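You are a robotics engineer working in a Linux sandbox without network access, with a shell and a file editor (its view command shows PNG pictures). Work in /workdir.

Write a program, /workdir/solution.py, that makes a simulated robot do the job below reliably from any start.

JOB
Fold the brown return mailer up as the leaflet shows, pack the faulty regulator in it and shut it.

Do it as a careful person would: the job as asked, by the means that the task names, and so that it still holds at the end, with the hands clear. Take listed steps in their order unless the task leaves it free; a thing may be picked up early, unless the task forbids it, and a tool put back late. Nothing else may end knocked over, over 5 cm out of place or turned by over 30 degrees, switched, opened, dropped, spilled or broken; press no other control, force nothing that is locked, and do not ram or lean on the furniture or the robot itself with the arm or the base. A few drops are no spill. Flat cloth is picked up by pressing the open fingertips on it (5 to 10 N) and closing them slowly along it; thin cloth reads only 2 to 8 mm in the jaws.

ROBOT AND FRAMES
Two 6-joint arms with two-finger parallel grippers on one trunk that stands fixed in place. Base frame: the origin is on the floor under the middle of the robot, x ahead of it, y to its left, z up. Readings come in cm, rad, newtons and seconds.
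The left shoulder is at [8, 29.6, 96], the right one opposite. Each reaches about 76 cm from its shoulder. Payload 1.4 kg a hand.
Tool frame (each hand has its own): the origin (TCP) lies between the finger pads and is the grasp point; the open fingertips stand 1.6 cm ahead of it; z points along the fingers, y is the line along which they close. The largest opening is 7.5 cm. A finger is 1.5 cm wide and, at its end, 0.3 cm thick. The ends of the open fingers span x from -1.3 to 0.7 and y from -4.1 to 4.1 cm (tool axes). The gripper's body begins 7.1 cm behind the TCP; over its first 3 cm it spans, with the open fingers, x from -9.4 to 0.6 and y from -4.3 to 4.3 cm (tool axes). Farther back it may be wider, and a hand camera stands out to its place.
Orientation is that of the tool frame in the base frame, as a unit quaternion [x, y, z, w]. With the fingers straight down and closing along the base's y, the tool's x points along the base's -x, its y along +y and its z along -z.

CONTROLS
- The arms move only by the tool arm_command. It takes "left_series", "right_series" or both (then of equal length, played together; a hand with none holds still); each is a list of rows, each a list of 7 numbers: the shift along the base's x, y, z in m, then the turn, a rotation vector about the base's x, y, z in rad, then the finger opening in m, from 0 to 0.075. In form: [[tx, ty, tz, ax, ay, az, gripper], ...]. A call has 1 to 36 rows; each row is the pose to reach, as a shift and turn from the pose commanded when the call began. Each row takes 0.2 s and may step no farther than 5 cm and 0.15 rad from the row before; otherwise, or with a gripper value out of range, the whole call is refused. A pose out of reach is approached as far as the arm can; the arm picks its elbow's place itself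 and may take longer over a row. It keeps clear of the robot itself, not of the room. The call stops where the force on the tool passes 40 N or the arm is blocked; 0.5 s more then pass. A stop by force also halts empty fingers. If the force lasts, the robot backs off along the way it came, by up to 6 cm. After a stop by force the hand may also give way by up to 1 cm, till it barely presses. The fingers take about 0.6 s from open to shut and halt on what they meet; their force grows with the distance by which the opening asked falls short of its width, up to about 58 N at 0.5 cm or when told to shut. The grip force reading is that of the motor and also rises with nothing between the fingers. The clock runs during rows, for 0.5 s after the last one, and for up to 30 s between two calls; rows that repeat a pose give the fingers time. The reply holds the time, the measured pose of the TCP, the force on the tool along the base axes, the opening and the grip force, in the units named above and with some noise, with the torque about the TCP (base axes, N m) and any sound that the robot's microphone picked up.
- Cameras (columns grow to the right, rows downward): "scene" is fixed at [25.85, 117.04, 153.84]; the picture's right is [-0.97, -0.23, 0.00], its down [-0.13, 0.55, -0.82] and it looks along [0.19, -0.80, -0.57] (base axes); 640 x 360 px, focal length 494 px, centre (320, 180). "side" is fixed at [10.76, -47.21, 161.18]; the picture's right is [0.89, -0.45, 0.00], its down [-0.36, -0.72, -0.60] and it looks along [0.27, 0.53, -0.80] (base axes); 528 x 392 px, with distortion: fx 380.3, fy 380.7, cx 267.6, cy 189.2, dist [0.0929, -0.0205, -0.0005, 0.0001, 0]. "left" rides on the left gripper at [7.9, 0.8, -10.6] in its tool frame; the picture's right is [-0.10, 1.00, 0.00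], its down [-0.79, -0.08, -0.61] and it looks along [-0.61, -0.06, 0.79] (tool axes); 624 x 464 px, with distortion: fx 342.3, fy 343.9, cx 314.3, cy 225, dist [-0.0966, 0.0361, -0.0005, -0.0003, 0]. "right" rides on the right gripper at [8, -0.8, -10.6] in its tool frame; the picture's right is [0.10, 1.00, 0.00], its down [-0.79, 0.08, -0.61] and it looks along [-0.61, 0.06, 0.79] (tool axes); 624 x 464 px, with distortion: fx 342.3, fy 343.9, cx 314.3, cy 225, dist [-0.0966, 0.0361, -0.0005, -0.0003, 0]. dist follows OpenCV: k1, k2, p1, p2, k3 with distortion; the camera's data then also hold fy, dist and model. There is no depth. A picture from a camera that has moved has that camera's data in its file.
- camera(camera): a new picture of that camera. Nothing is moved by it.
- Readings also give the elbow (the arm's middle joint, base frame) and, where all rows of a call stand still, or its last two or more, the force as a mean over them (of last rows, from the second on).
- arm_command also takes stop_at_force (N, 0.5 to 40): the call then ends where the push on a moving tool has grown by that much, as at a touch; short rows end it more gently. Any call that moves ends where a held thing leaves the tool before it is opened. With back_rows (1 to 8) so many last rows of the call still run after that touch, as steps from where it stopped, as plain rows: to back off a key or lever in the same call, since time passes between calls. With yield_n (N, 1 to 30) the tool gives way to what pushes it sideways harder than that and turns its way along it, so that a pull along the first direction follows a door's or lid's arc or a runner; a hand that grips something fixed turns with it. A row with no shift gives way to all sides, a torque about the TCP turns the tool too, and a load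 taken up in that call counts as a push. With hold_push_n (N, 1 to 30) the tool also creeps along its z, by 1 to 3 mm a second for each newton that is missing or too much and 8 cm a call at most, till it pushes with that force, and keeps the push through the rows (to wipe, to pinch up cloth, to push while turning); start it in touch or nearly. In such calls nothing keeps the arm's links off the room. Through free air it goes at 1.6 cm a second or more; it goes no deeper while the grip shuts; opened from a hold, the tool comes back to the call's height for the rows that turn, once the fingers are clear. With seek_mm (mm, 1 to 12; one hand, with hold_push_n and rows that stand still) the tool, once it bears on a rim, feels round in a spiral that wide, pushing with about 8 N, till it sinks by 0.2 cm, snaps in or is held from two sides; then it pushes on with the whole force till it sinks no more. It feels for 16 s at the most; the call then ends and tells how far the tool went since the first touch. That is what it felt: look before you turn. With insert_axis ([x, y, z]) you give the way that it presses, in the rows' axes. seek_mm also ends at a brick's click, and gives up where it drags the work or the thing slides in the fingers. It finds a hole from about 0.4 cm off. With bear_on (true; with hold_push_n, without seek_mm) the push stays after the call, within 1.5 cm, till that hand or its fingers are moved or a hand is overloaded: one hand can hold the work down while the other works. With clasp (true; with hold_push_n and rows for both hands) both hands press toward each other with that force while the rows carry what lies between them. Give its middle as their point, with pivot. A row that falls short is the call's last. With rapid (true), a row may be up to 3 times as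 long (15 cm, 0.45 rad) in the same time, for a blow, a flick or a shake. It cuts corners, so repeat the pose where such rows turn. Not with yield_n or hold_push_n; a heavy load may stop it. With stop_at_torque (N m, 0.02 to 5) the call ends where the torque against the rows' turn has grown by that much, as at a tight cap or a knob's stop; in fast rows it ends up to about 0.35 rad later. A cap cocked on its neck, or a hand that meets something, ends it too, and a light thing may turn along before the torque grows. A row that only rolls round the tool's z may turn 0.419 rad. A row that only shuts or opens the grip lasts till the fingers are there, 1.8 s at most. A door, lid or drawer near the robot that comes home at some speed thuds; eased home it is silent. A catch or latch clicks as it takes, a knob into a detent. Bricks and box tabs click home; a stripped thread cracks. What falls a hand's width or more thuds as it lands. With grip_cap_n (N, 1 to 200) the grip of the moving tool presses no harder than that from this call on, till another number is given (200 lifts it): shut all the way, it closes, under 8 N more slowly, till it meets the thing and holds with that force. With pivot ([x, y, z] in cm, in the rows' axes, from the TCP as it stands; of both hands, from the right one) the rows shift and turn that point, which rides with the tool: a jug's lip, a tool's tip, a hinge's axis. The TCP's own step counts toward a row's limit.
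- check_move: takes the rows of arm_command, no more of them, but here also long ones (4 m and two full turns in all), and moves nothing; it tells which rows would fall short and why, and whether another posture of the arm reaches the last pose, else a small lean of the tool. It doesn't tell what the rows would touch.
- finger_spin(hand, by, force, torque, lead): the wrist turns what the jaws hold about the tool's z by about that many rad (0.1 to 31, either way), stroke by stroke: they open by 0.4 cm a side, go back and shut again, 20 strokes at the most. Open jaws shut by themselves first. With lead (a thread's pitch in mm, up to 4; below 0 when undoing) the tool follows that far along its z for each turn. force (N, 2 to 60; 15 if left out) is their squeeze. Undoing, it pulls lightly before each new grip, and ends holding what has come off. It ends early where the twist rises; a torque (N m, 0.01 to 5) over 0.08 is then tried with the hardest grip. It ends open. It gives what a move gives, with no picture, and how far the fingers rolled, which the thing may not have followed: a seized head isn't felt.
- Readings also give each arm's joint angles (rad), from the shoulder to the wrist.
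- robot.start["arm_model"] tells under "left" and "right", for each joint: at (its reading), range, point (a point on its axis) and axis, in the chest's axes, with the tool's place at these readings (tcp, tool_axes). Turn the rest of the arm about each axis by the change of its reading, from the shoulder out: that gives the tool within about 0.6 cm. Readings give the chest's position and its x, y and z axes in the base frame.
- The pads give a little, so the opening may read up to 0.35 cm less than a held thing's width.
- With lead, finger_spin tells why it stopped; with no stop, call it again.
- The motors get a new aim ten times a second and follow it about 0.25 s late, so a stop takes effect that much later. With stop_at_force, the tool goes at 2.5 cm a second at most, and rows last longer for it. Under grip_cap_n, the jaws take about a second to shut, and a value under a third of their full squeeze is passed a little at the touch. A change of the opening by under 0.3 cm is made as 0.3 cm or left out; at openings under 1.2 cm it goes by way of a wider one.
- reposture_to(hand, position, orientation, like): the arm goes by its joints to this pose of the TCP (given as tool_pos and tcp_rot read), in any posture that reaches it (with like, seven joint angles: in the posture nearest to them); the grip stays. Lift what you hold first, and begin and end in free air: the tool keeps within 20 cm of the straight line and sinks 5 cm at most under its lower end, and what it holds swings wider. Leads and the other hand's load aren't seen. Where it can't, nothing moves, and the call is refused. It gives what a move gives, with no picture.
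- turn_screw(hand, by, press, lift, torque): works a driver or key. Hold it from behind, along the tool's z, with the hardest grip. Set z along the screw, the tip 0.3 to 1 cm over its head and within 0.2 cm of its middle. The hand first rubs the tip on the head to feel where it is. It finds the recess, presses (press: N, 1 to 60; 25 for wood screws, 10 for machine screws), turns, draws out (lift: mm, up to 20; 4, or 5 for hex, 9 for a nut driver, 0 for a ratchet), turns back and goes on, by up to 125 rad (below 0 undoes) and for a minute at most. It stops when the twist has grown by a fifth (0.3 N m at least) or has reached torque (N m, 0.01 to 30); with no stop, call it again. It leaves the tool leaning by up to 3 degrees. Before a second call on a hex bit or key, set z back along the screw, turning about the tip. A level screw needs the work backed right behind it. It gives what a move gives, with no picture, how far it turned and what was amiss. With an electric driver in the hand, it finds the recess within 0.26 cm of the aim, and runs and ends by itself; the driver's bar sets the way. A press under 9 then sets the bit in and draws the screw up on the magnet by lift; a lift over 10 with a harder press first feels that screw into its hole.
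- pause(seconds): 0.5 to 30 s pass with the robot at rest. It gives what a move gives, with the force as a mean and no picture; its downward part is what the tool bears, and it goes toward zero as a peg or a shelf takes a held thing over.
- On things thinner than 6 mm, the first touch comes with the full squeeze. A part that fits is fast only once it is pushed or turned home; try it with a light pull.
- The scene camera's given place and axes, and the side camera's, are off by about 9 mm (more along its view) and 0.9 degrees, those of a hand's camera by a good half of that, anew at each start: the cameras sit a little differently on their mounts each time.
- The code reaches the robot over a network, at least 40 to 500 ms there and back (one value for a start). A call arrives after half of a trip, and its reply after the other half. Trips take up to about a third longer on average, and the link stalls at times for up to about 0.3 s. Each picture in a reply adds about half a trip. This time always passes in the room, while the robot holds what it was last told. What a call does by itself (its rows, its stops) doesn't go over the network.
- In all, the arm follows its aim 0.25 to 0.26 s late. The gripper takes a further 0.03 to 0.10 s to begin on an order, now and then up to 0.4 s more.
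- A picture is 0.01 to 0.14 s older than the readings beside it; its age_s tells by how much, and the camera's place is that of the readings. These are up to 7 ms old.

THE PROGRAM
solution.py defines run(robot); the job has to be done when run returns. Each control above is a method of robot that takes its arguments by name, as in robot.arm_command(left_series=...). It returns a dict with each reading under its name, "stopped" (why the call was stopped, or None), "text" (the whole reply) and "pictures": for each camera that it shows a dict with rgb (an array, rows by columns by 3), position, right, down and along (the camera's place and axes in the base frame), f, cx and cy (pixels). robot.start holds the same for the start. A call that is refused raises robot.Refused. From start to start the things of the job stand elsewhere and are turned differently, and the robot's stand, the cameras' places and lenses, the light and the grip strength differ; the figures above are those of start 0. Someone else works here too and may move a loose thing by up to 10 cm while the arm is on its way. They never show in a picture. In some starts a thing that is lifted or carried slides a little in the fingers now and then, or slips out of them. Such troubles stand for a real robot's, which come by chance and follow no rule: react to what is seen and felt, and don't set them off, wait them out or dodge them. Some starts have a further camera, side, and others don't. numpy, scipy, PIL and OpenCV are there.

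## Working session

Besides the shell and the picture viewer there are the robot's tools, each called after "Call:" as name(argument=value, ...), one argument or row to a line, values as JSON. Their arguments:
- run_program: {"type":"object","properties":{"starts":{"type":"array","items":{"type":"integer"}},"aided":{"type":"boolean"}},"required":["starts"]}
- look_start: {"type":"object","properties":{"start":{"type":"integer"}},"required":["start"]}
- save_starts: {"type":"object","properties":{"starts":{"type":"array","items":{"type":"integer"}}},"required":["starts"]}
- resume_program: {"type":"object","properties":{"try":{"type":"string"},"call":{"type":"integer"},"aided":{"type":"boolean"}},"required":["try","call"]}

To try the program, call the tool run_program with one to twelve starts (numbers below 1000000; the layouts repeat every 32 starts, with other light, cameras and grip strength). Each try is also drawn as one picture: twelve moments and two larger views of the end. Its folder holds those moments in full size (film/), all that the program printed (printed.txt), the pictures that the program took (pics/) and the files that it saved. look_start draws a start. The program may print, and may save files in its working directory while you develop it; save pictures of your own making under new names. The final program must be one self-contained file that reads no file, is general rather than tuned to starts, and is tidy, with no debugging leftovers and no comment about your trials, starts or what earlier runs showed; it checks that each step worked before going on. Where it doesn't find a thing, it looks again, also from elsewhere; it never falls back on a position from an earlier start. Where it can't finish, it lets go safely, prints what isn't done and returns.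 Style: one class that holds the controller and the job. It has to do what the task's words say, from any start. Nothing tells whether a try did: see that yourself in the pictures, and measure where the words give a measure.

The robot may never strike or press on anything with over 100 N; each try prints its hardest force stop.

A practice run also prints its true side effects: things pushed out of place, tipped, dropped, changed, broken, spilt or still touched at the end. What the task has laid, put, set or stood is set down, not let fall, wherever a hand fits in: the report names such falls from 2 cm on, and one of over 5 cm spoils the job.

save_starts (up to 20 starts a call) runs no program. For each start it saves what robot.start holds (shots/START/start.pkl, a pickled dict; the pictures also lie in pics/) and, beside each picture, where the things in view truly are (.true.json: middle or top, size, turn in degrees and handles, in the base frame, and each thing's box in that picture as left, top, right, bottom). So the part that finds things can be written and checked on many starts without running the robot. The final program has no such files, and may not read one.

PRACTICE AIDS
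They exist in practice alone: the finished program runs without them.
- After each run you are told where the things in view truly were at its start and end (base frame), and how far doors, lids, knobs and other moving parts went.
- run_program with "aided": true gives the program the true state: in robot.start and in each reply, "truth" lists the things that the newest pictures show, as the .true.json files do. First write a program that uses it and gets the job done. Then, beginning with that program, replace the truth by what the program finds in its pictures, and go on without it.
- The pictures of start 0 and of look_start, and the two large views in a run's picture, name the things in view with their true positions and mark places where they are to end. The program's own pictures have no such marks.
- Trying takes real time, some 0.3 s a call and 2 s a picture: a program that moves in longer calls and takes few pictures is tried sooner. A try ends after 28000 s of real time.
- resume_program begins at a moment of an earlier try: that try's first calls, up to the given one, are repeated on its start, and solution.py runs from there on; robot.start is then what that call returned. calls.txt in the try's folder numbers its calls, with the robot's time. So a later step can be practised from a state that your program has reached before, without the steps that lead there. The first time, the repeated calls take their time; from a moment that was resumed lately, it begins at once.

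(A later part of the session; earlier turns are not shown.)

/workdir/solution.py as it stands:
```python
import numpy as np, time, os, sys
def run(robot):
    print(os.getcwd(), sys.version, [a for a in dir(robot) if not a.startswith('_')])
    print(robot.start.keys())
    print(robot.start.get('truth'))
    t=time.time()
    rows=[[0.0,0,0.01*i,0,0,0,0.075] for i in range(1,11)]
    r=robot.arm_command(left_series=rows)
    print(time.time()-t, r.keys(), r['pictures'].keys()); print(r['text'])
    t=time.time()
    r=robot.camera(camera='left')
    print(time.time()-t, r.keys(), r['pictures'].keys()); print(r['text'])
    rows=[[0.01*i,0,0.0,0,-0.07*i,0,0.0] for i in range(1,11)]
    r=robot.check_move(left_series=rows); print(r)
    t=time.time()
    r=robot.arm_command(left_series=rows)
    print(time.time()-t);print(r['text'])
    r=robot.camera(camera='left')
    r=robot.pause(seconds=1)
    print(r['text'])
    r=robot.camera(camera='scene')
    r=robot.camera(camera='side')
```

View /workdir/runs/003_start0/film.png

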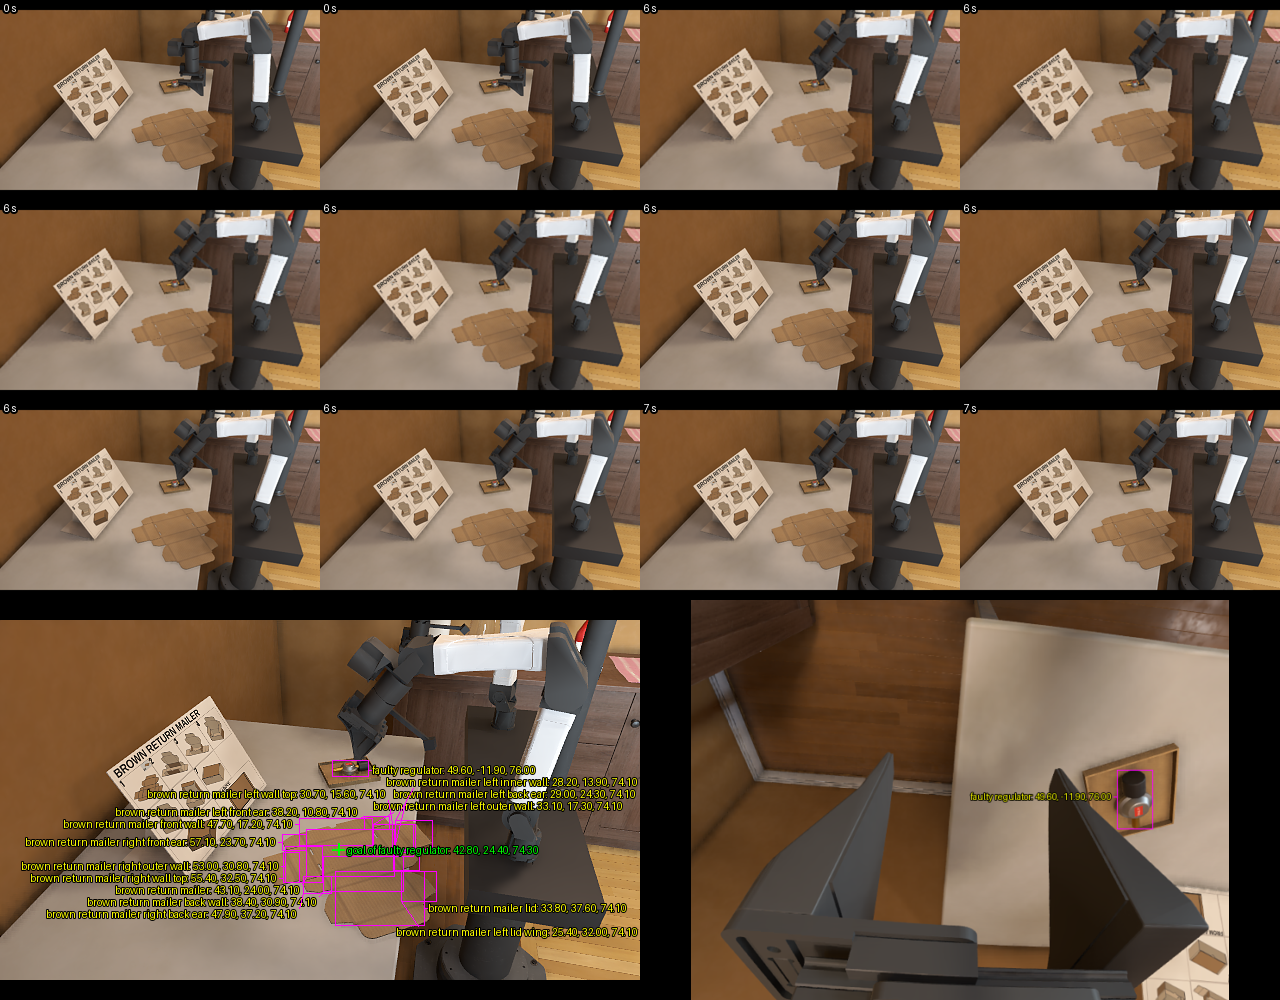

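```bash
cd /workdir
cat > dev/lib.py <<'E'
import numpy as np, cv2, pickle, time
from scipy.spatial.transform import Rotation as Rot
np.set_printoptions(precision=2, suppress=True, linewidth=160)
def unit(v):
    v=np.asarray(v,float); return v/np.linalg.norm(v)
def rotv(v): return cv2.Rodrigues(np.asarray(v,float))[0]
def logr(R): return Rot.from_matrix(R).as_rotvec()
def frame(z,x):
    z=unit(z); x=np.asarray(x,float); x=unit(x-z*(x@z)); return np.column_stack([x,np.cross(z,x),z])
def down(yaw=0,pitch=0,roll=0):
    """fingers down; yaw: heading of the tool's -x; pitch>0 tips point toward heading; roll about heading"""
    d=np.radians
    return rotv([0,0,d(yaw)])@rotv([d(roll),0,0])@rotv([0,-d(pitch),0])@np.diag([-1.,1,-1])
class Kin:
    def __init__(s,model,chest):
        k=[0,1,3,4,5,6]
        s.at=np.array(model['at'])[k]; s.rng=np.array(model['range'])[k]
        s.pt=np.array(model['point'])[k]+chest; s.ax=np.array([unit(a) for a in np.array(model['axis'])[k]])
        s.p0=np.array(model['tcp'])+chest; s.R0=Rot.from_matrix(np.array(model['tool_axes']).T).as_matrix()
    def fk(s,q,full=False):
        R=np.eye(3); t=np.zeros(3); ax=[]; pt=[]
        for i in range(6):
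            ax.append(R@s.ax[i]); pt.append(R@s.pt[i]+t)
            Ri=rotv(s.ax[i]*(q[i]-s.at[i])); t=t+R@(s.pt[i]-Ri@s.pt[i]); R=R@Ri
        p=R@s.p0+t
        if full: return p,R@s.R0,np.array(ax),np.array(pt)
        return p,R@s.R0
    def jac(s,q):
        p,R,ax,pt=s.fk(q,True); return np.vstack([np.cross(ax,p-pt).T,ax.T])
    def ik(s,p,R,q=None,n=40):
        q=np.array(s.at if q is None else q,float)
        W=np.array([1,1,1,20,20,20.])
        for _ in range(n):
            pp,RR,ax,pt=s.fk(q,True)
            e=np.r_[p-pp,logr(R@RR.T)]*W
            if e@e<1e-6: break
            J=np.vstack([np.cross(ax,pp-pt).T,ax.T])*W[:,None]
            dq=np.linalg.solve(J.T@J+0.5*np.eye(6),J.T@e)
            q=np.clip(q+dq*min(1,0.5/np.abs(dq).max()),s.rng[:,0]-0.6,s.rng[:,1]+0.6)
        return q,np.sqrt(e@e),min((q-s.rng[:,0]).min(),(s.rng[:,1]-q).min())
H=('left','right')
class Ctl:
    def __init__(s,robot):
        s.robot=robot; s.r=robot.start; s.log=[]; s.n=0
        s.kin={h:Kin(MODEL[h],np.array([0,0,96.])) for h in H} if 'arm_model' not in s.r else {h:Kin(s.r['arm_model'][h],np.array(s.r['chest position'])) for h in H}
        s.cmd={h:s.pose(h) for h in H}; s.grip={h:(s.r[h+'_width'] if s.r[h+'_grip_force']<5 else 0) for h in H}
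        s.truth=s.r.get('truth')
    def pose(s,h): return np.array(s.r[h+'_tool_pos']),Rot.from_quat(s.r[h+'_tcp_rot']).as_matrix()
    def q(s,h): return np.array(s.r[h+'_joint angles'])[[0,1,3,4,5,6]]
    def force(s,h): return np.array(s.r[h+'_contact_force'])
    def rows(s,h,way,step,turn):
        p0,R0=s.cmd[h]; g=s.grip[h]; out=[]
        for w in way:
            p1=p0 if w[0] is None else np.array(w[0],float); R1=R0 if w[1] is None else w[1]
            g1=g if len(w)<3 or w[2] is None else w[2]
            rv=logr(R1@R0.T); n=int(max(1,np.ceil(np.linalg.norm(p1-p0)/step),np.ceil(np.linalg.norm(rv)/turn)))
            for i in range(1,n+1): out.append((p0+(p1-p0)*i/n,rotv(rv*i/n)@R0,g+(g1-g)*i/n))
            p0,R0,g=p1,R1,g1
        return out
    def go(s,left=None,right=None,step=3.0,turn=0.13,tag='',**kw):
        ser={h:s.rows(h,w,step,turn) for h,w in zip(H,(left,right)) if w is not None}
        n=max(len(v) for v in ser.values())
        for h,v in ser.items(): ser[h]=[v[int(np.ceil((i+1)*len(v)/n))-1] for i in range(n)]
        for a in range(0,n,36):
            args={}
            for h,v in ser.items():
                p0,R0=s.cmd[h]
                args[h+'_series']=[[*map(float,(p-p0)/100),*map(float,logr(R@R0.T)),float(np.clip(g,0,7.5)/100)] for p,R,g in v[a:a+36]]
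            s.r=s.robot.arm_command(**args,**kw); s.n+=1
            extra=[l for l in s.r['text'].split('\n') if not l.startswith(('left_','right_','clock','chest')) and 'joints allow' not in l]
            for h,v in ser.items():
                p,R,g=v[a:a+36][-1]; s.cmd[h]=(p,R); s.grip[h]=g
            s.log.append(dict(kind='move',tag=tag,n=s.n,cmd=dict(s.cmd),kw=kw,r={k:v for k,v in s.r.items() if k!='pictures'}))
            if extra or s.r['stopped']: print('  #%d'%s.n,tag,s.r['stopped'],extra)
            if s.r['stopped'] or any('out of reach' in e for e in extra):
                for h in ser: s.cmd[h]=s.pose(h)
                if s.r['stopped']: return False
        return True
    def to(s,h,p=None,R=None,g=None,**kw): return s.go(**{h:[(p,R,g)]},**kw)
    def err(s,h):
        p,R=s.pose(h); return p-s.cmd[h][0],np.degrees(logr(R@s.cmd[h][1].T))
    def show(s,h,tag=''):
        print('#%d'%s.n,tag,h,'p',s.pose(h)[0],'err',*s.err(h),'F',s.force(h),'w',s.r[h+'_width'])
    def pic(s,cam,tag=''):
        r=s.robot.camera(camera=cam); s.n+=1; s.truth=r.get('truth')
        s.log.append(dict(kind='pic',tag=tag,n=s.n,cam=cam,pic=r['pictures'][cam],truth=s.truth,cmd=dict(s.cmd),r={k:v for k,v in s.r.items() if k!='pictures'}))
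        return r['pictures'][cam]
    def angles(s):
        return {t['name'][20:]:t['now'] for t in s.truth or [] if 'now' in t}
    def save(s): pickle.dump(s.log,open('log.pkl','wb'))
E
cat > dev/build.py <<'E'
import sys,pickle
d=pickle.load(open('/workdir/shots/0/start.pkl','rb'))
src='MODEL=%r\n'%d['arm_model']+''.join(open('/workdir/dev/'+f).read()+'\n' for f in ['lib.py']+sys.argv[1:])
compile(src,'s','exec'); open('/workdir/solution.py','w').write(src)
E
cat > dev/e1.py <<'E'
def run(robot):
    c=Ctl(robot)
    rng=np.random.default_rng(0)
    try:
        # look at blank from many poses
        for p,R in [([36,16,95],down(0,10)),([44,16,92],down(0,20)),([46,28,92],down(0,20)),([42,8,90],down(0,20)),([52,16,88],down(0,30)),([54,26,88],down(0,30)),
                    ([42,20,84],down(0,0)),([42,20,84],down(40,0)),([42,20,84],down(-40,0)),([42,20,84],down(-80,0)),([42,30,84],down(80,0)),
                    ([48,34,84],down(0,0)),([48,8,82],down(-30,10)),([34,16,82],down(0,0)),([42,20,84],down(0,40)),([42,20,84],down(0,20,30)),([42,20,84],down(0,20,-30)),([42,20,84],down(0,0))]:
            c.to('left',p,R); c.show('left'); c.pic('left')
        # look at leaflet
        c.to('left',[52,22,100],down(0,80)); c.show('left'); c.pic('left')
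        c.to('left',[56,22,100],down(0,100)); c.show('left'); c.pic('left')
        c.to('left',[40,22,95],down(0,0))
        # look at the left gripper with the right camera
        c.go(left=[([40,6,88],down(0,0))],right=[([36,-12,92],down(80,75))]); c.show('right'); c.pic('right')
        c.to('left',None,None,0); c.pic('right'); c.pic('left')
        c.to('left',None,down(-80,0),0); c.pic('right')
        c.to('left',None,None,7.5); c.pic('right')
        c.to('left',None,down(80,0),7.5); c.pic('right')
        c.to('left',None,None,0); c.pic('right')
    finally: c.save()
E
python3 dev/build.py e1.py; python3 - <<'E'
import sys; sys.path.insert(0,'/workdir'); 
from solution import *
K={h:Kin(MODEL[h],np.array([0,0,96.])) for h in H}
print(K['left'].ik(np.array([56,22,100.]),down(0,100)))
print(K['right'].ik(np.array([36,-12,92.]),down(80,75)))
print(K['right'].ik(np.array([36,-12,92.]),down(60,75)))
print(K['left'].ik(np.array([40,6,88.]),down(80,0)))
print(K['left'].ik(np.array([40,6,88.]),down(-80,0)))
E
```

```text
(array([ 0.24,  0.38,  2.38, -1.36,  1.81, -0.04]), np.float64(9.1855323985368e-06), np.float64(0.1730281573305552))
(array([ 0.12,  0.05,  2.49, -0.22,  0.39, -0.71]), np.float64(1.9182917001758736e-06), np.float64(0.35654752271250467))
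(array([ 0.22, -0.09,  2.75, -0.72,  0.78, -0.27]), np.float64(0.0005904141905329978), np.float64(0.2999328466602851))
(array([0.51, 0.54, 1.53, 1.07, 1.57, 1.91]), np.float64(0.0007900895210118941), np.float64(0.14846259120047467))
(array([ 0.68,  0.74,  1.2 ,  1.19,  1.57, -0.71]), np.float64(0.00025211531553477633), np.float64(0.34121414209108747))
```

Call:
run_program(
  starts=[21],
  aided=true,
)

```text
start 21: the program ran to its end; ended at 65 s after 54 calls; force stops 0; side effects: none; picture: runs/004_start21/film.png
truly, at the start (base frame, cm): brown return mailer middle [44.0, 16.5, 74.1], turned -2.0 degrees; faulty regulator middle [47.3, -27.8, 76.0], turned 5.0 degrees; brown return mailer inside top [44.0, 16.9, 74.3], turned -2.0 degrees; brown return mailer left front ear middle [32.3, 8.6, 74.1], turned to -0.0 degrees (shut 90.0, open 0.0); brown return mailer front wall middle [43.8, 8.2, 74.1], turned to 0.0 degrees (shut 90.0, open 0.0); brown return mailer left lid wing middle [34.3, 33.3, 74.1], turned to 0.0 degrees (shut 90.0, open 0.0); regulator tray middle [46.9, -27.8, 74.7], turned 5.0 degrees; brown return mailer left outer wall middle [32.0, 16.8, 74.1], turned to -0.0 degrees (shut 90.0, open 0.0); brown return mailer left wall top middle [29.0, 16.9, 74.1], turned to 0.0 degrees (shut 90.0, open 0.0); brown return mailer tuck flap middle [44.6, 40.7, 74.1], turned to -0.0 degrees (shut 90.0, open 0.0); brown return mailer left inner wall middle [26.1, 17.0, 74.1], turned to 0.0 degrees (shut 90.0, open 0.0); brown return mailer left back ear middle [32.8, 25.0, 74.1], turned to 0.0 degrees (shut 90.0, open 0.0); brown return mailer right front ear middle [55.2, 8.0, 74.1], turned to -0.0 degrees (shut 90.0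, open 0.0); brown return mailer lid middle [44.4, 32.9, 74.1], turned to -0.0 degrees (shut 90.0, open 0.0); brown return mailer back wall middle [44.2, 24.8, 74.1], turned to -0.0 degrees (shut 90.0, open 0.0); brown return mailer right outer wall middle [56.0, 16.2, 74.1], turned to -0.0 degrees (shut 90.0, open 0.0)
truly, at the end (base frame, cm): brown return mailer middle [44.0, 16.5, 74.1], turned -2.0 degrees; faulty regulator middle [47.3, -27.8, 76.0], turned 5.0 degrees; brown return mailer inside top [44.0, 16.9, 74.3], turned -2.0 degrees; brown return mailer front wall middle [43.8, 8.2, 74.1], turned to 0.0 degrees (shut 90.0, open 0.0); brown return mailer left front ear middle [32.3, 8.6, 74.1], turned to -0.0 degrees (shut 90.0, open 0.0); brown return mailer left outer wall middle [32.0, 16.8, 74.1], turned to -0.0 degrees (shut 90.0, open 0.0); brown return mailer left wall top middle [29.0, 16.9, 74.1], turned to 0.0 degrees (shut 90.0, open 0.0); brown return mailer right front ear middle [55.2, 8.0, 74.1], turned to -0.0 degrees (shut 90.0, open 0.0); brown return mailer left inner wall middle [26.1, 17.0, 74.1], turned to 0.0 degrees (shut 90.0, open 0.0); brown return mailer right outer wall middle [56.0, 16.2, 74.1], turned to -0.0 degrees (shut 90.0, open 0.0); brown return mailer back wall middle [44.2, 24.8, 74.1], turned to -0.0 degrees (shut 90.0, open 0.0); brown return mailer left back ear middle [32.8, 25.0, 74.1], turned to 0.0 degrees (shut 90.0, open 0.0); brown return mailer right wall top middle [59.0, 16.1, 74.1], turned to 0.0 degrees (shut 90.0, open 0.0); regulator tray middle [46.9, -27.8, 74.7], turned 5.0 degrees; brown return mailer right back ear middle [55.7, 24.4, 74.1], turned to 0.0 degrees (shut 90.0, open 0.0); brown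 return mailer right inner wall middle [61.9, 16.0, 74.1], turned to 0.0 degrees (shut 90.0, open 0.0)
truly, parts that move: brown return mailer left front ear turns from 90 (shut) to 0 (open) degrees: -0 at the start, -0 to -0 on the way, -0 at the end; brown return mailer front wall turns from 90 (shut) to 0 (open) degrees: 0 at the start, 0 to 0 on the way, 0 at the end; brown return mailer left lid wing turns from 90 (shut) to 0 (open) degrees: 0 at the start, 0 to 0 on the way, 0 at the end; brown return mailer left outer wall turns from 90 (shut) to 0 (open) degrees: -0 at the start, -0 to -0 on the way, -0 at the end; brown return mailer left wall top turns from 90 (shut) to 0 (open) degrees: 0 at the start, 0 to 0 on the way, 0 at the end; brown return mailer tuck flap turns from 90 (shut) to 0 (open) degrees: -0 at the start, -0 to -0 on the way, -0 at the end; brown return mailer left inner wall turns from 90 (shut) to 0 (open) degrees: 0 at the start, 0 to 0 on the way, 0 at the end; brown return mailer left back ear turns from 90 (shut) to 0 (open) degrees: 0 at the start, 0 to 0 on the way, 0 at the end
#1  left p [35.98 15.96 95.12] err [-0.02 -0.04  0.12] [-0.32  0.13 -0.26] F [ 4.6 -0.8  1.8] w 7.5
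#3  left p [43.9  15.95 92.12] err [-0.1  -0.05  0.12] [-0.49 -0.04  0.15] F [-0.3 -0.7  1.6] w 7.5
#5  left p [45.94 28.04 91.95] err [-0.06  0.04 -0.05] [0.05 0.08 0.36] F [-3.6  0.9 -1.1] w 7.5
#7  left p [41.99  7.9  90.08] err [-0.01 -0.1   0.08] [-0.5  -0.15 -0.44] F [-6.6  4.5 -0.9] w 7.5
#9  left p [51.84 16.02 88.09] err [-0.16  0.02  0.09] [ 0.22 -0.02  0.06] F [ 3.1 -1.7  0.7] w 7.5
#11  left p [54.02 26.02 88.13] err [0.02 0.02 0.13] [0.19 0.09 0.17] F [-5.3  0.6  0.3] w 7.5
#13  left p [42.08 20.06 84.07] err [0.08 0.06 0.07] [ 0.11 -0.46 -0.11] F [1.4 0.  0.5] w 7.5
#15  left p [41.92 19.95 83.96] err [-0.08 -0.05 -0.04] [ 0.14  0.29 -0.38] F [-3.8  0.1 -0.5] w 7.5
#17  left p [41.98 19.99 83.91] err [-0.02 -0.01 -0.09] [0.16 0.43 0.48] F [ 5.3 -0.9 -1.1] w 7.5
#19  left p [41.86 19.94 83.92] err [-0.14 -0.06 -0.08] [0.24 0.1  0.39] F [ 4.8 -1.9 -1. ] w 7.5
#21  left p [41.85 29.99 83.93] err [-0.15 -0.01 -0.07] [ 0.18  0.15 -0.39] F [ 3.7 -0.5 -0.5] w 7.5
#23  left p [48.15 34.01 84.05] err [0.15 0.01 0.05] [ 0.11 -0.34  0.57] F [-7.8  0.1 -0.5] w 7.5
#25  left p [48.08  8.14 82.04] err [0.08 0.14 0.04] [-0.19 -0.05  0.07] F [ 4.2 -2.8  0.5] w 7.5
#27  left p [33.96 15.95 81.8 ] err [-0.04 -0.05 -0.2 ] [ 0.11  0.46 -0.34] F [ 4.2 -1.7 -1.1] w 7.5
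#29  left p [41.83 19.89 83.93] err [-0.17 -0.11 -0.07] [-0.29  0.74  0.14] F [ 1.2 -1.2 -0.5] w 7.5
#31  left p [42.02 19.98 84.02] err [ 0.02 -0.02  0.02] [-0.41 -0.04 -0.33] F [-4.4  4.6 -0.1] w 7.5
#33  left p [42.01 20.08 84.06] err [0.01 0.08 0.06] [0.32 0.03 0.17] F [-0.5 -0.3  3.1] w 7.5
#35  left p [42.04 19.98 84.13] err [ 0.04 -0.02  0.13] [-0.11 -0.23 -0.34] F [-6.3  1.9  0.2] w 7.5
#37  left p [51.87 21.91 99.9 ] err [-0.13 -0.09 -0.1 ] [-0.25  0.14 -0.06] F [-4.4  0.1  0.9] w 7.5
#39  left p [55.82 21.96 99.91] err [-0.18 -0.04 -0.09] [-0.18  0.1   0.15] F [-4.4  1.3  2.9] w 7.5
#42  right p [ 36.03 -12.02  92.03] err [ 0.03 -0.02  0.03] [-0.09  0.38 -0.35] F [-1.  -0.3  3.1] w 7.5
```

```bash
cd /workdir; cat > dev/mont.py <<'E'
import sys,glob,os
from PIL import Image, ImageDraw
# usage: mont.py run cols width n1 n2 ...   (numbers of pictures; none = all)
run=sys.argv[1]; cols=int(sys.argv[2]); W=int(sys.argv[3])
d=sorted(glob.glob(f'/workdir/runs/{run}*'))[0]
fs=sorted(glob.glob(d+'/pics/*.png'))
if len(sys.argv)>4:
    want=[]
    for a in sys.argv[4:]:
        if '-' in a: lo,hi=map(int,a.split('-')); want+=range(lo,hi+1)
        else: want.append(int(a))
    fs=[f for f in fs if int(os.path.basename(f).split('_')[0]) in want]
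else: fs=[f for f in fs if not os.path.basename(f).startswith('000')]
Hh=int(W*464/624)
im=Image.new('RGB',(W*cols,Hh*((len(fs)+cols-1)//cols)))
for i,f in enumerate(fs):
    a=Image.open(f).convert('RGB'); k=min(W/a.width,Hh/a.height); a=a.resize((int(a.width*k),int(a.height*k)),Image.LANCZOS)
    ImageDraw.Draw(a).text((4,4),os.path.basename(f)[:-4],fill='yellow'); im.paste(a,(i%cols*W,i//cols*Hh))
im.save('/workdir/dev/m.png'); print(len(fs),im.size)
E
python3 dev/mont.py 004 5 380 1-38
```

```text
16 (1900, 1128)
```

View /workdir/dev/m.png

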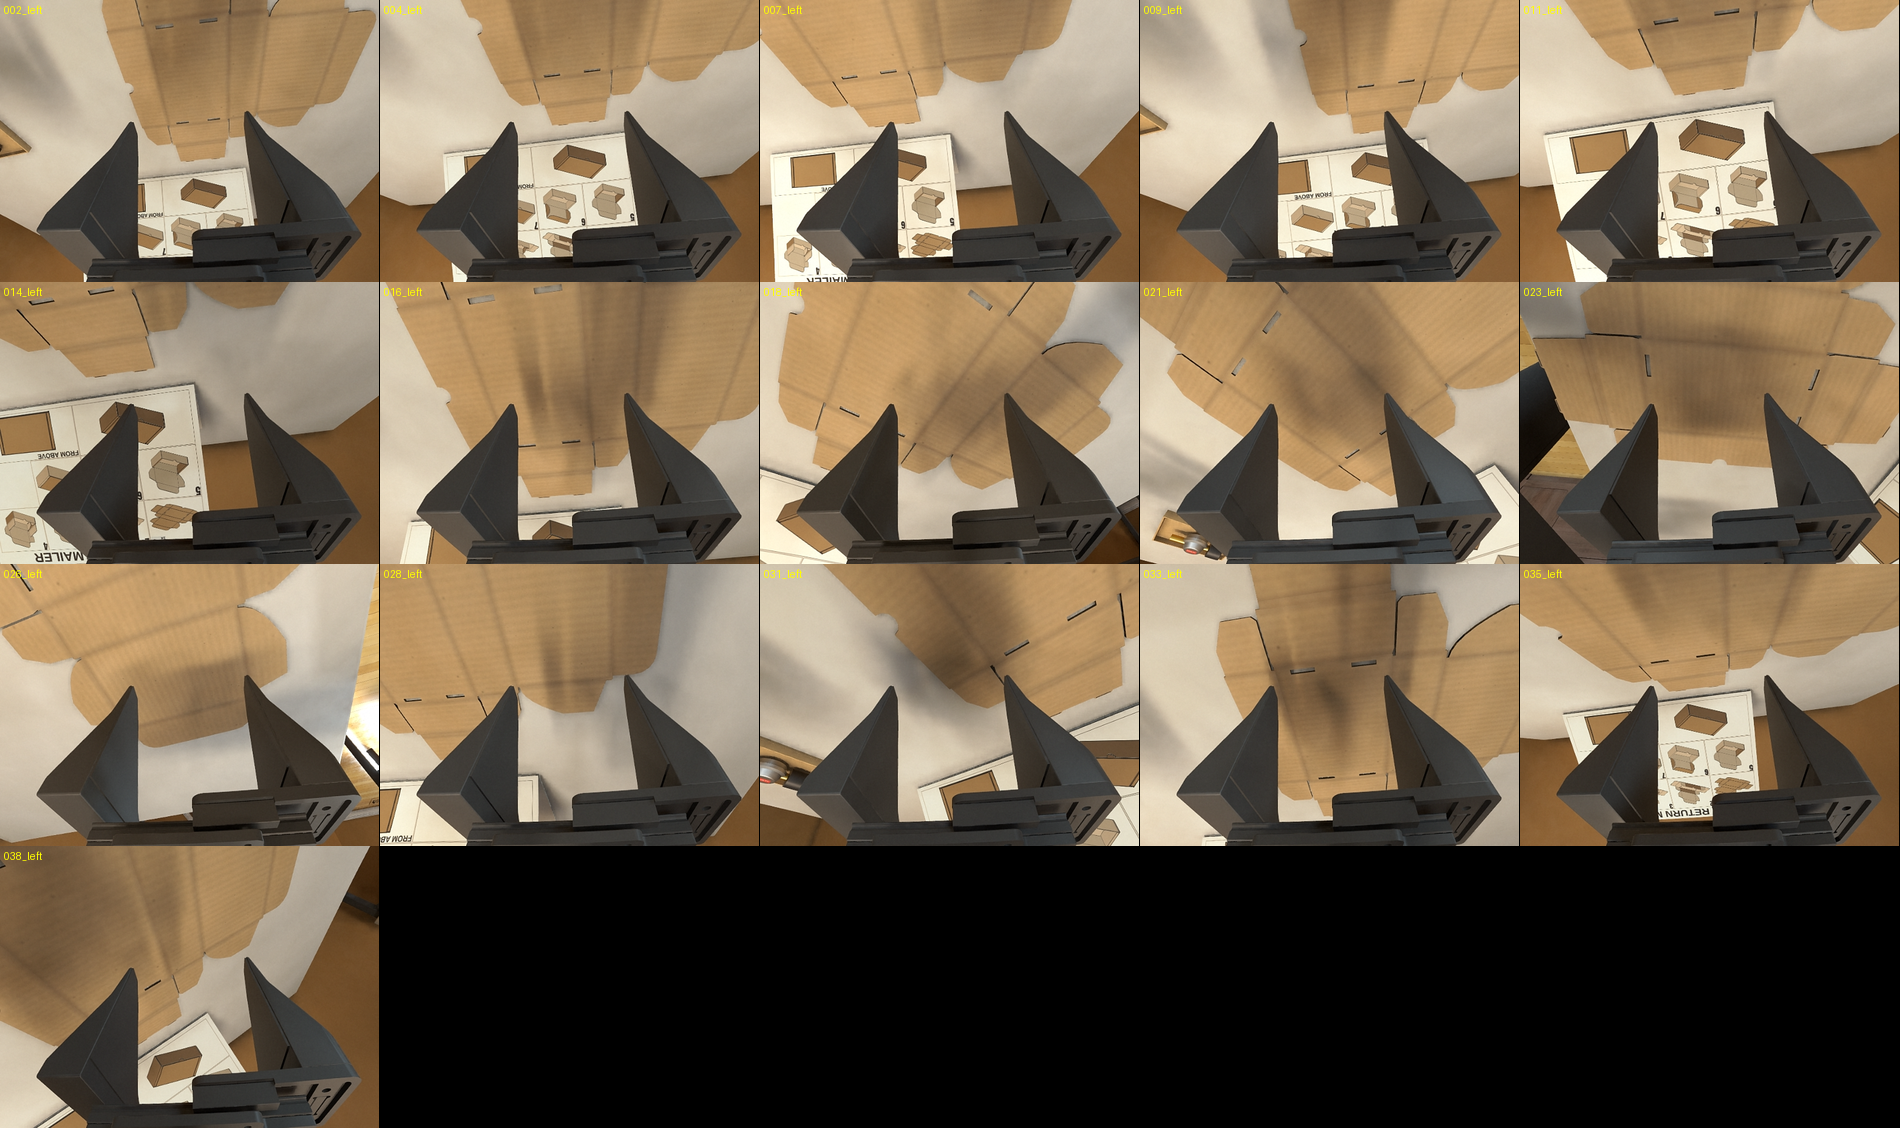

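```bash
cd /workdir; cat > dev/mont.py <<'E'
import sys,glob,os,pickle
from PIL import Image, ImageDraw
# usage: mont.py run cols width n1 n2 a-b ...   (call numbers of pictures; none = all)
run=sys.argv[1]; cols=int(sys.argv[2]); W=int(sys.argv[3])
d=sorted(glob.glob(f'/workdir/runs/{run}*'))[-1]
L=[e for e in pickle.load(open(d+'/log.pkl','rb')) if e['kind']=='pic']
if len(sys.argv)>4:
    want=[]
    for a in sys.argv[4:]:
        if '-' in a: lo,hi=map(int,a.split('-')); want+=range(lo,hi+1)
        else: want.append(int(a))
    L=[e for e in L if e['n'] in want]
Hh=int(W*464/624)
im=Image.new('RGB',(W*cols,Hh*((len(L)+cols-1)//cols)))
for i,e in enumerate(L):
    a=Image.fromarray(e['pic']['rgb']); k=min(W/a.width,Hh/a.height); a=a.resize((int(a.width*k),int(a.height*k)),Image.LANCZOS)
    ImageDraw.Draw(a).text((4,4),'%d %s %s'%(e['n'],e['cam'],e['tag']),fill='yellow',stroke_width=1,stroke_fill='black'); im.paste(a,(i%cols*W,i//cols*Hh))
im.save('/workdir/dev/m.png'); print(len(L),im.size)
E
python3 dev/mont.py 004 3 624 38-60
```

```text
9 (1872, 1392)
```

View /workdir/dev/m.png

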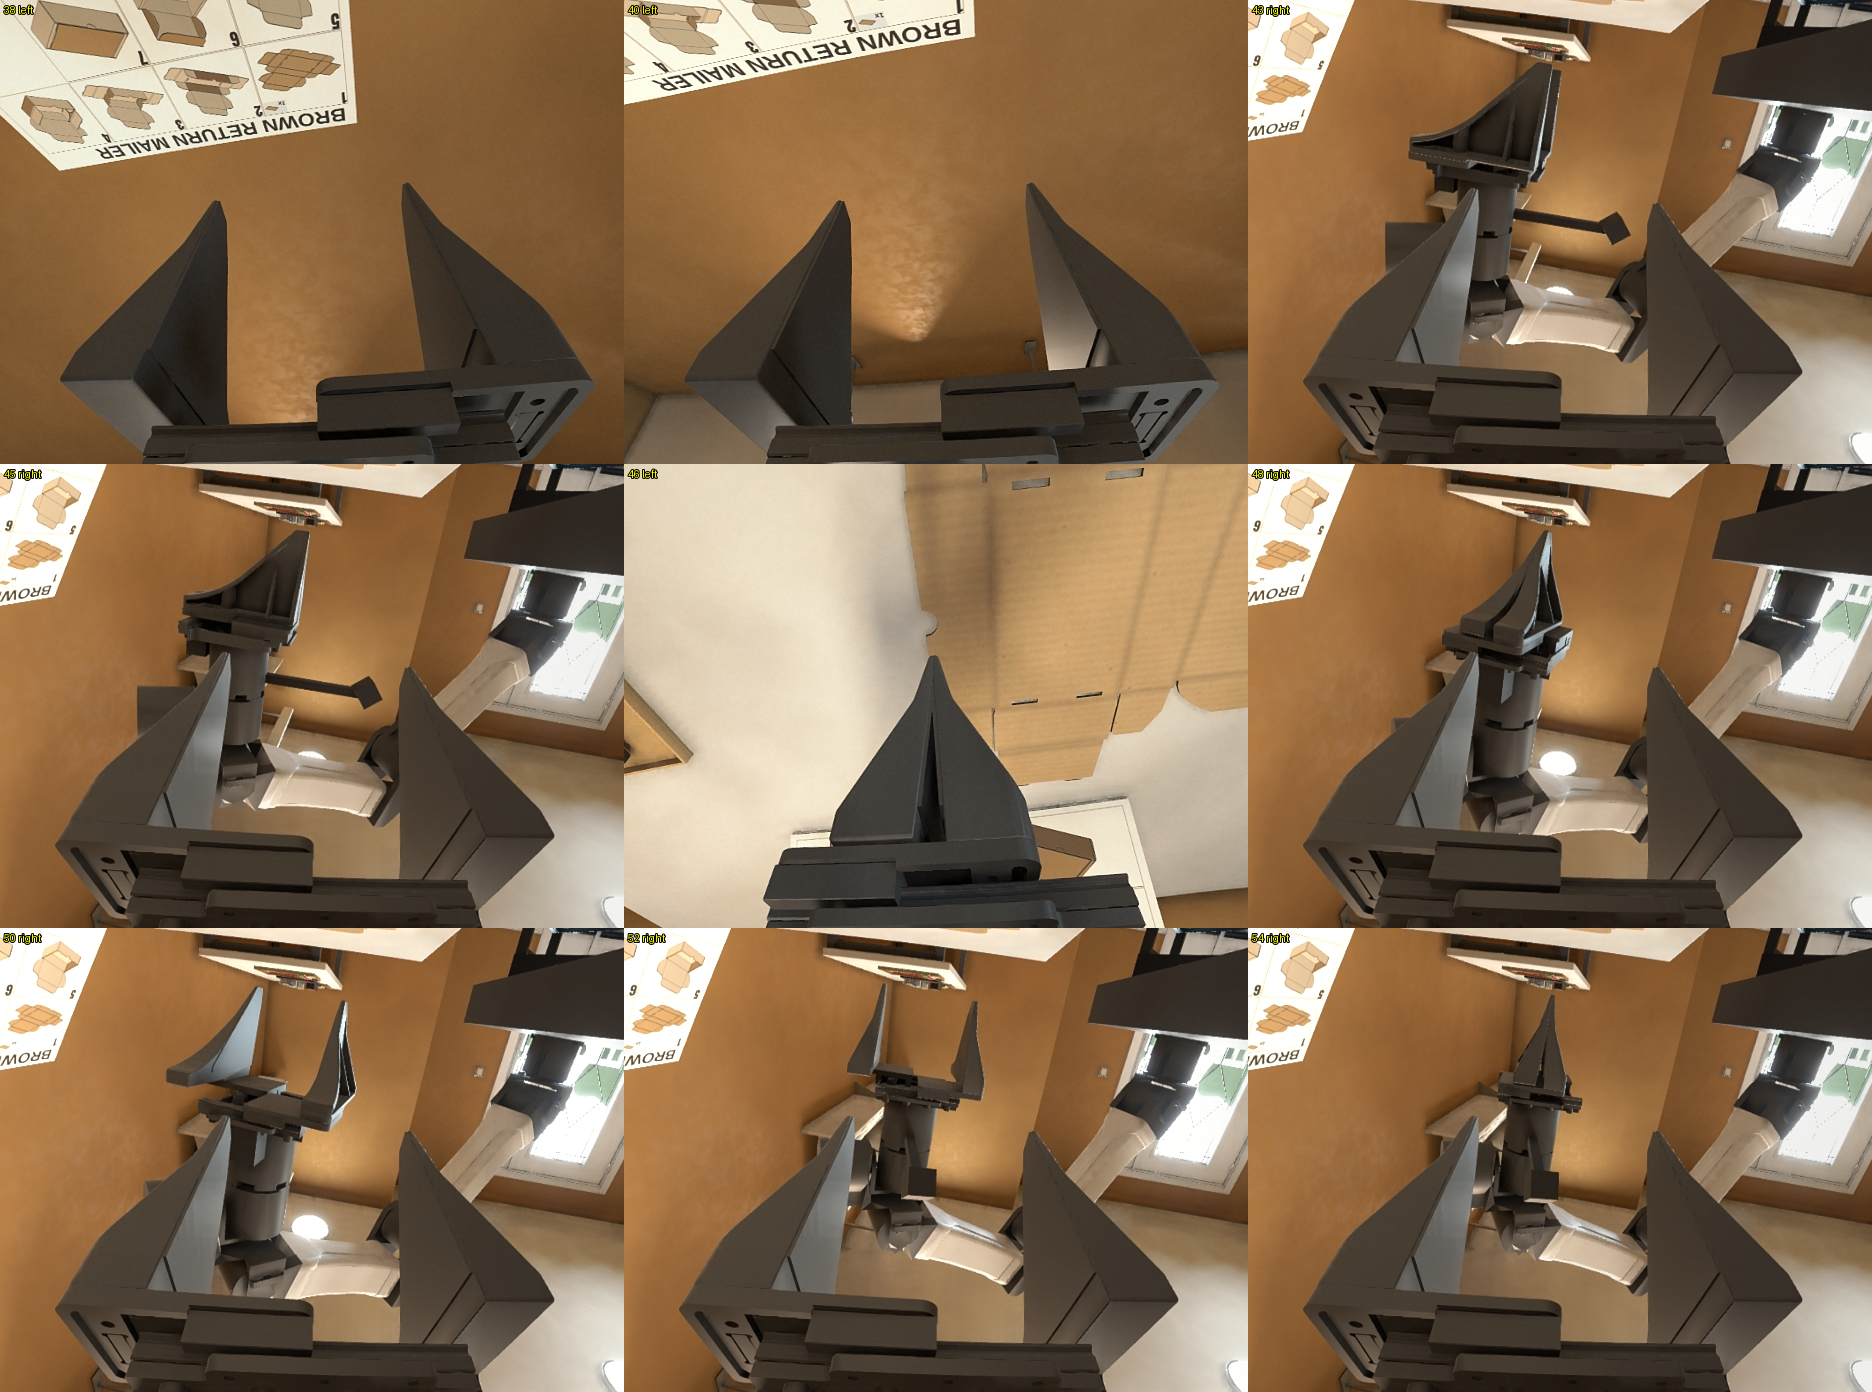

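```bash
cd /workdir; cat > dev/rect.py <<'E'
import sys,pickle,numpy as np,cv2
sys.path.insert(0,'/workdir/dev')
from lib import *
def proj(pic,P,R=None,t=None):
    R=np.array([pic['right'],pic['down'],pic['along']]) if R is None else R
    t=pic['position'] if t is None else t
    X=(P-t)@R.T; z=np.maximum(X[...,2],1e-3); x=X[...,0]/z; y=X[...,1]/z
    if 'dist' in pic:
        k1,k2,p1,p2,k3=pic['dist']; r2=np.minimum(x*x+y*y,4); f=1+k1*r2+k2*r2*r2
        x,y=x*f+2*p1*x*y+p2*(r2+2*x*x),y*f+p1*(r2+2*y*y)+2*p2*x*y
    return np.stack([pic['f']*x+pic['cx'],pic.get('fy',pic['f'])*y+pic['cy']],-1)
def rect(pic,c,yaw,S=25,R=None,t=None,z=74.27):
    xs=np.arange(-23*S,23*S)/S; ys=np.arange(29*S,-13*S,-1)/S
    X,Y=np.meshgrid(xs,ys); P=np.stack([c[0]+X*np.cos(yaw)-Y*np.sin(yaw),c[1]+X*np.sin(yaw)+Y*np.cos(yaw),X*0+z],-1)
    uv=proj(pic,P,R,t).astype(np.float32)
    return cv2.remap(pic['rgb'],uv[...,0],uv[...,1],cv2.INTER_CUBIC)
if __name__=='__main__':
    L=[e for e in pickle.load(open('/workdir/runs/004_start21/log.pkl','rb')) if e['kind']=='pic']
    d=pickle.load(open('/workdir/shots/21/start.pkl','rb'))
    im=rect(d['pictures']['left'],[44,16.5],np.radians(-1.7))
    for x in range(-22,23,2): cv2.line(im,((x+23)*25,0),((x+23)*25,8),(255,0,0)); cv2.putText(im,str(x),((x+23)*25-8,20),0,0.4,(255,0,0))
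    for y in range(-12,29,2): cv2.line(im,(0,(29-y)*25),(8,(29-y)*25),(255,0,0)); cv2.putText(im,str(y),(10,(29-y)*25+4),0,0.4,(255,0,0))
    cv2.imwrite('/workdir/dev/m.png',im[...,::-1])
E
python3 dev/rect.py
```

```text
(no output)
```

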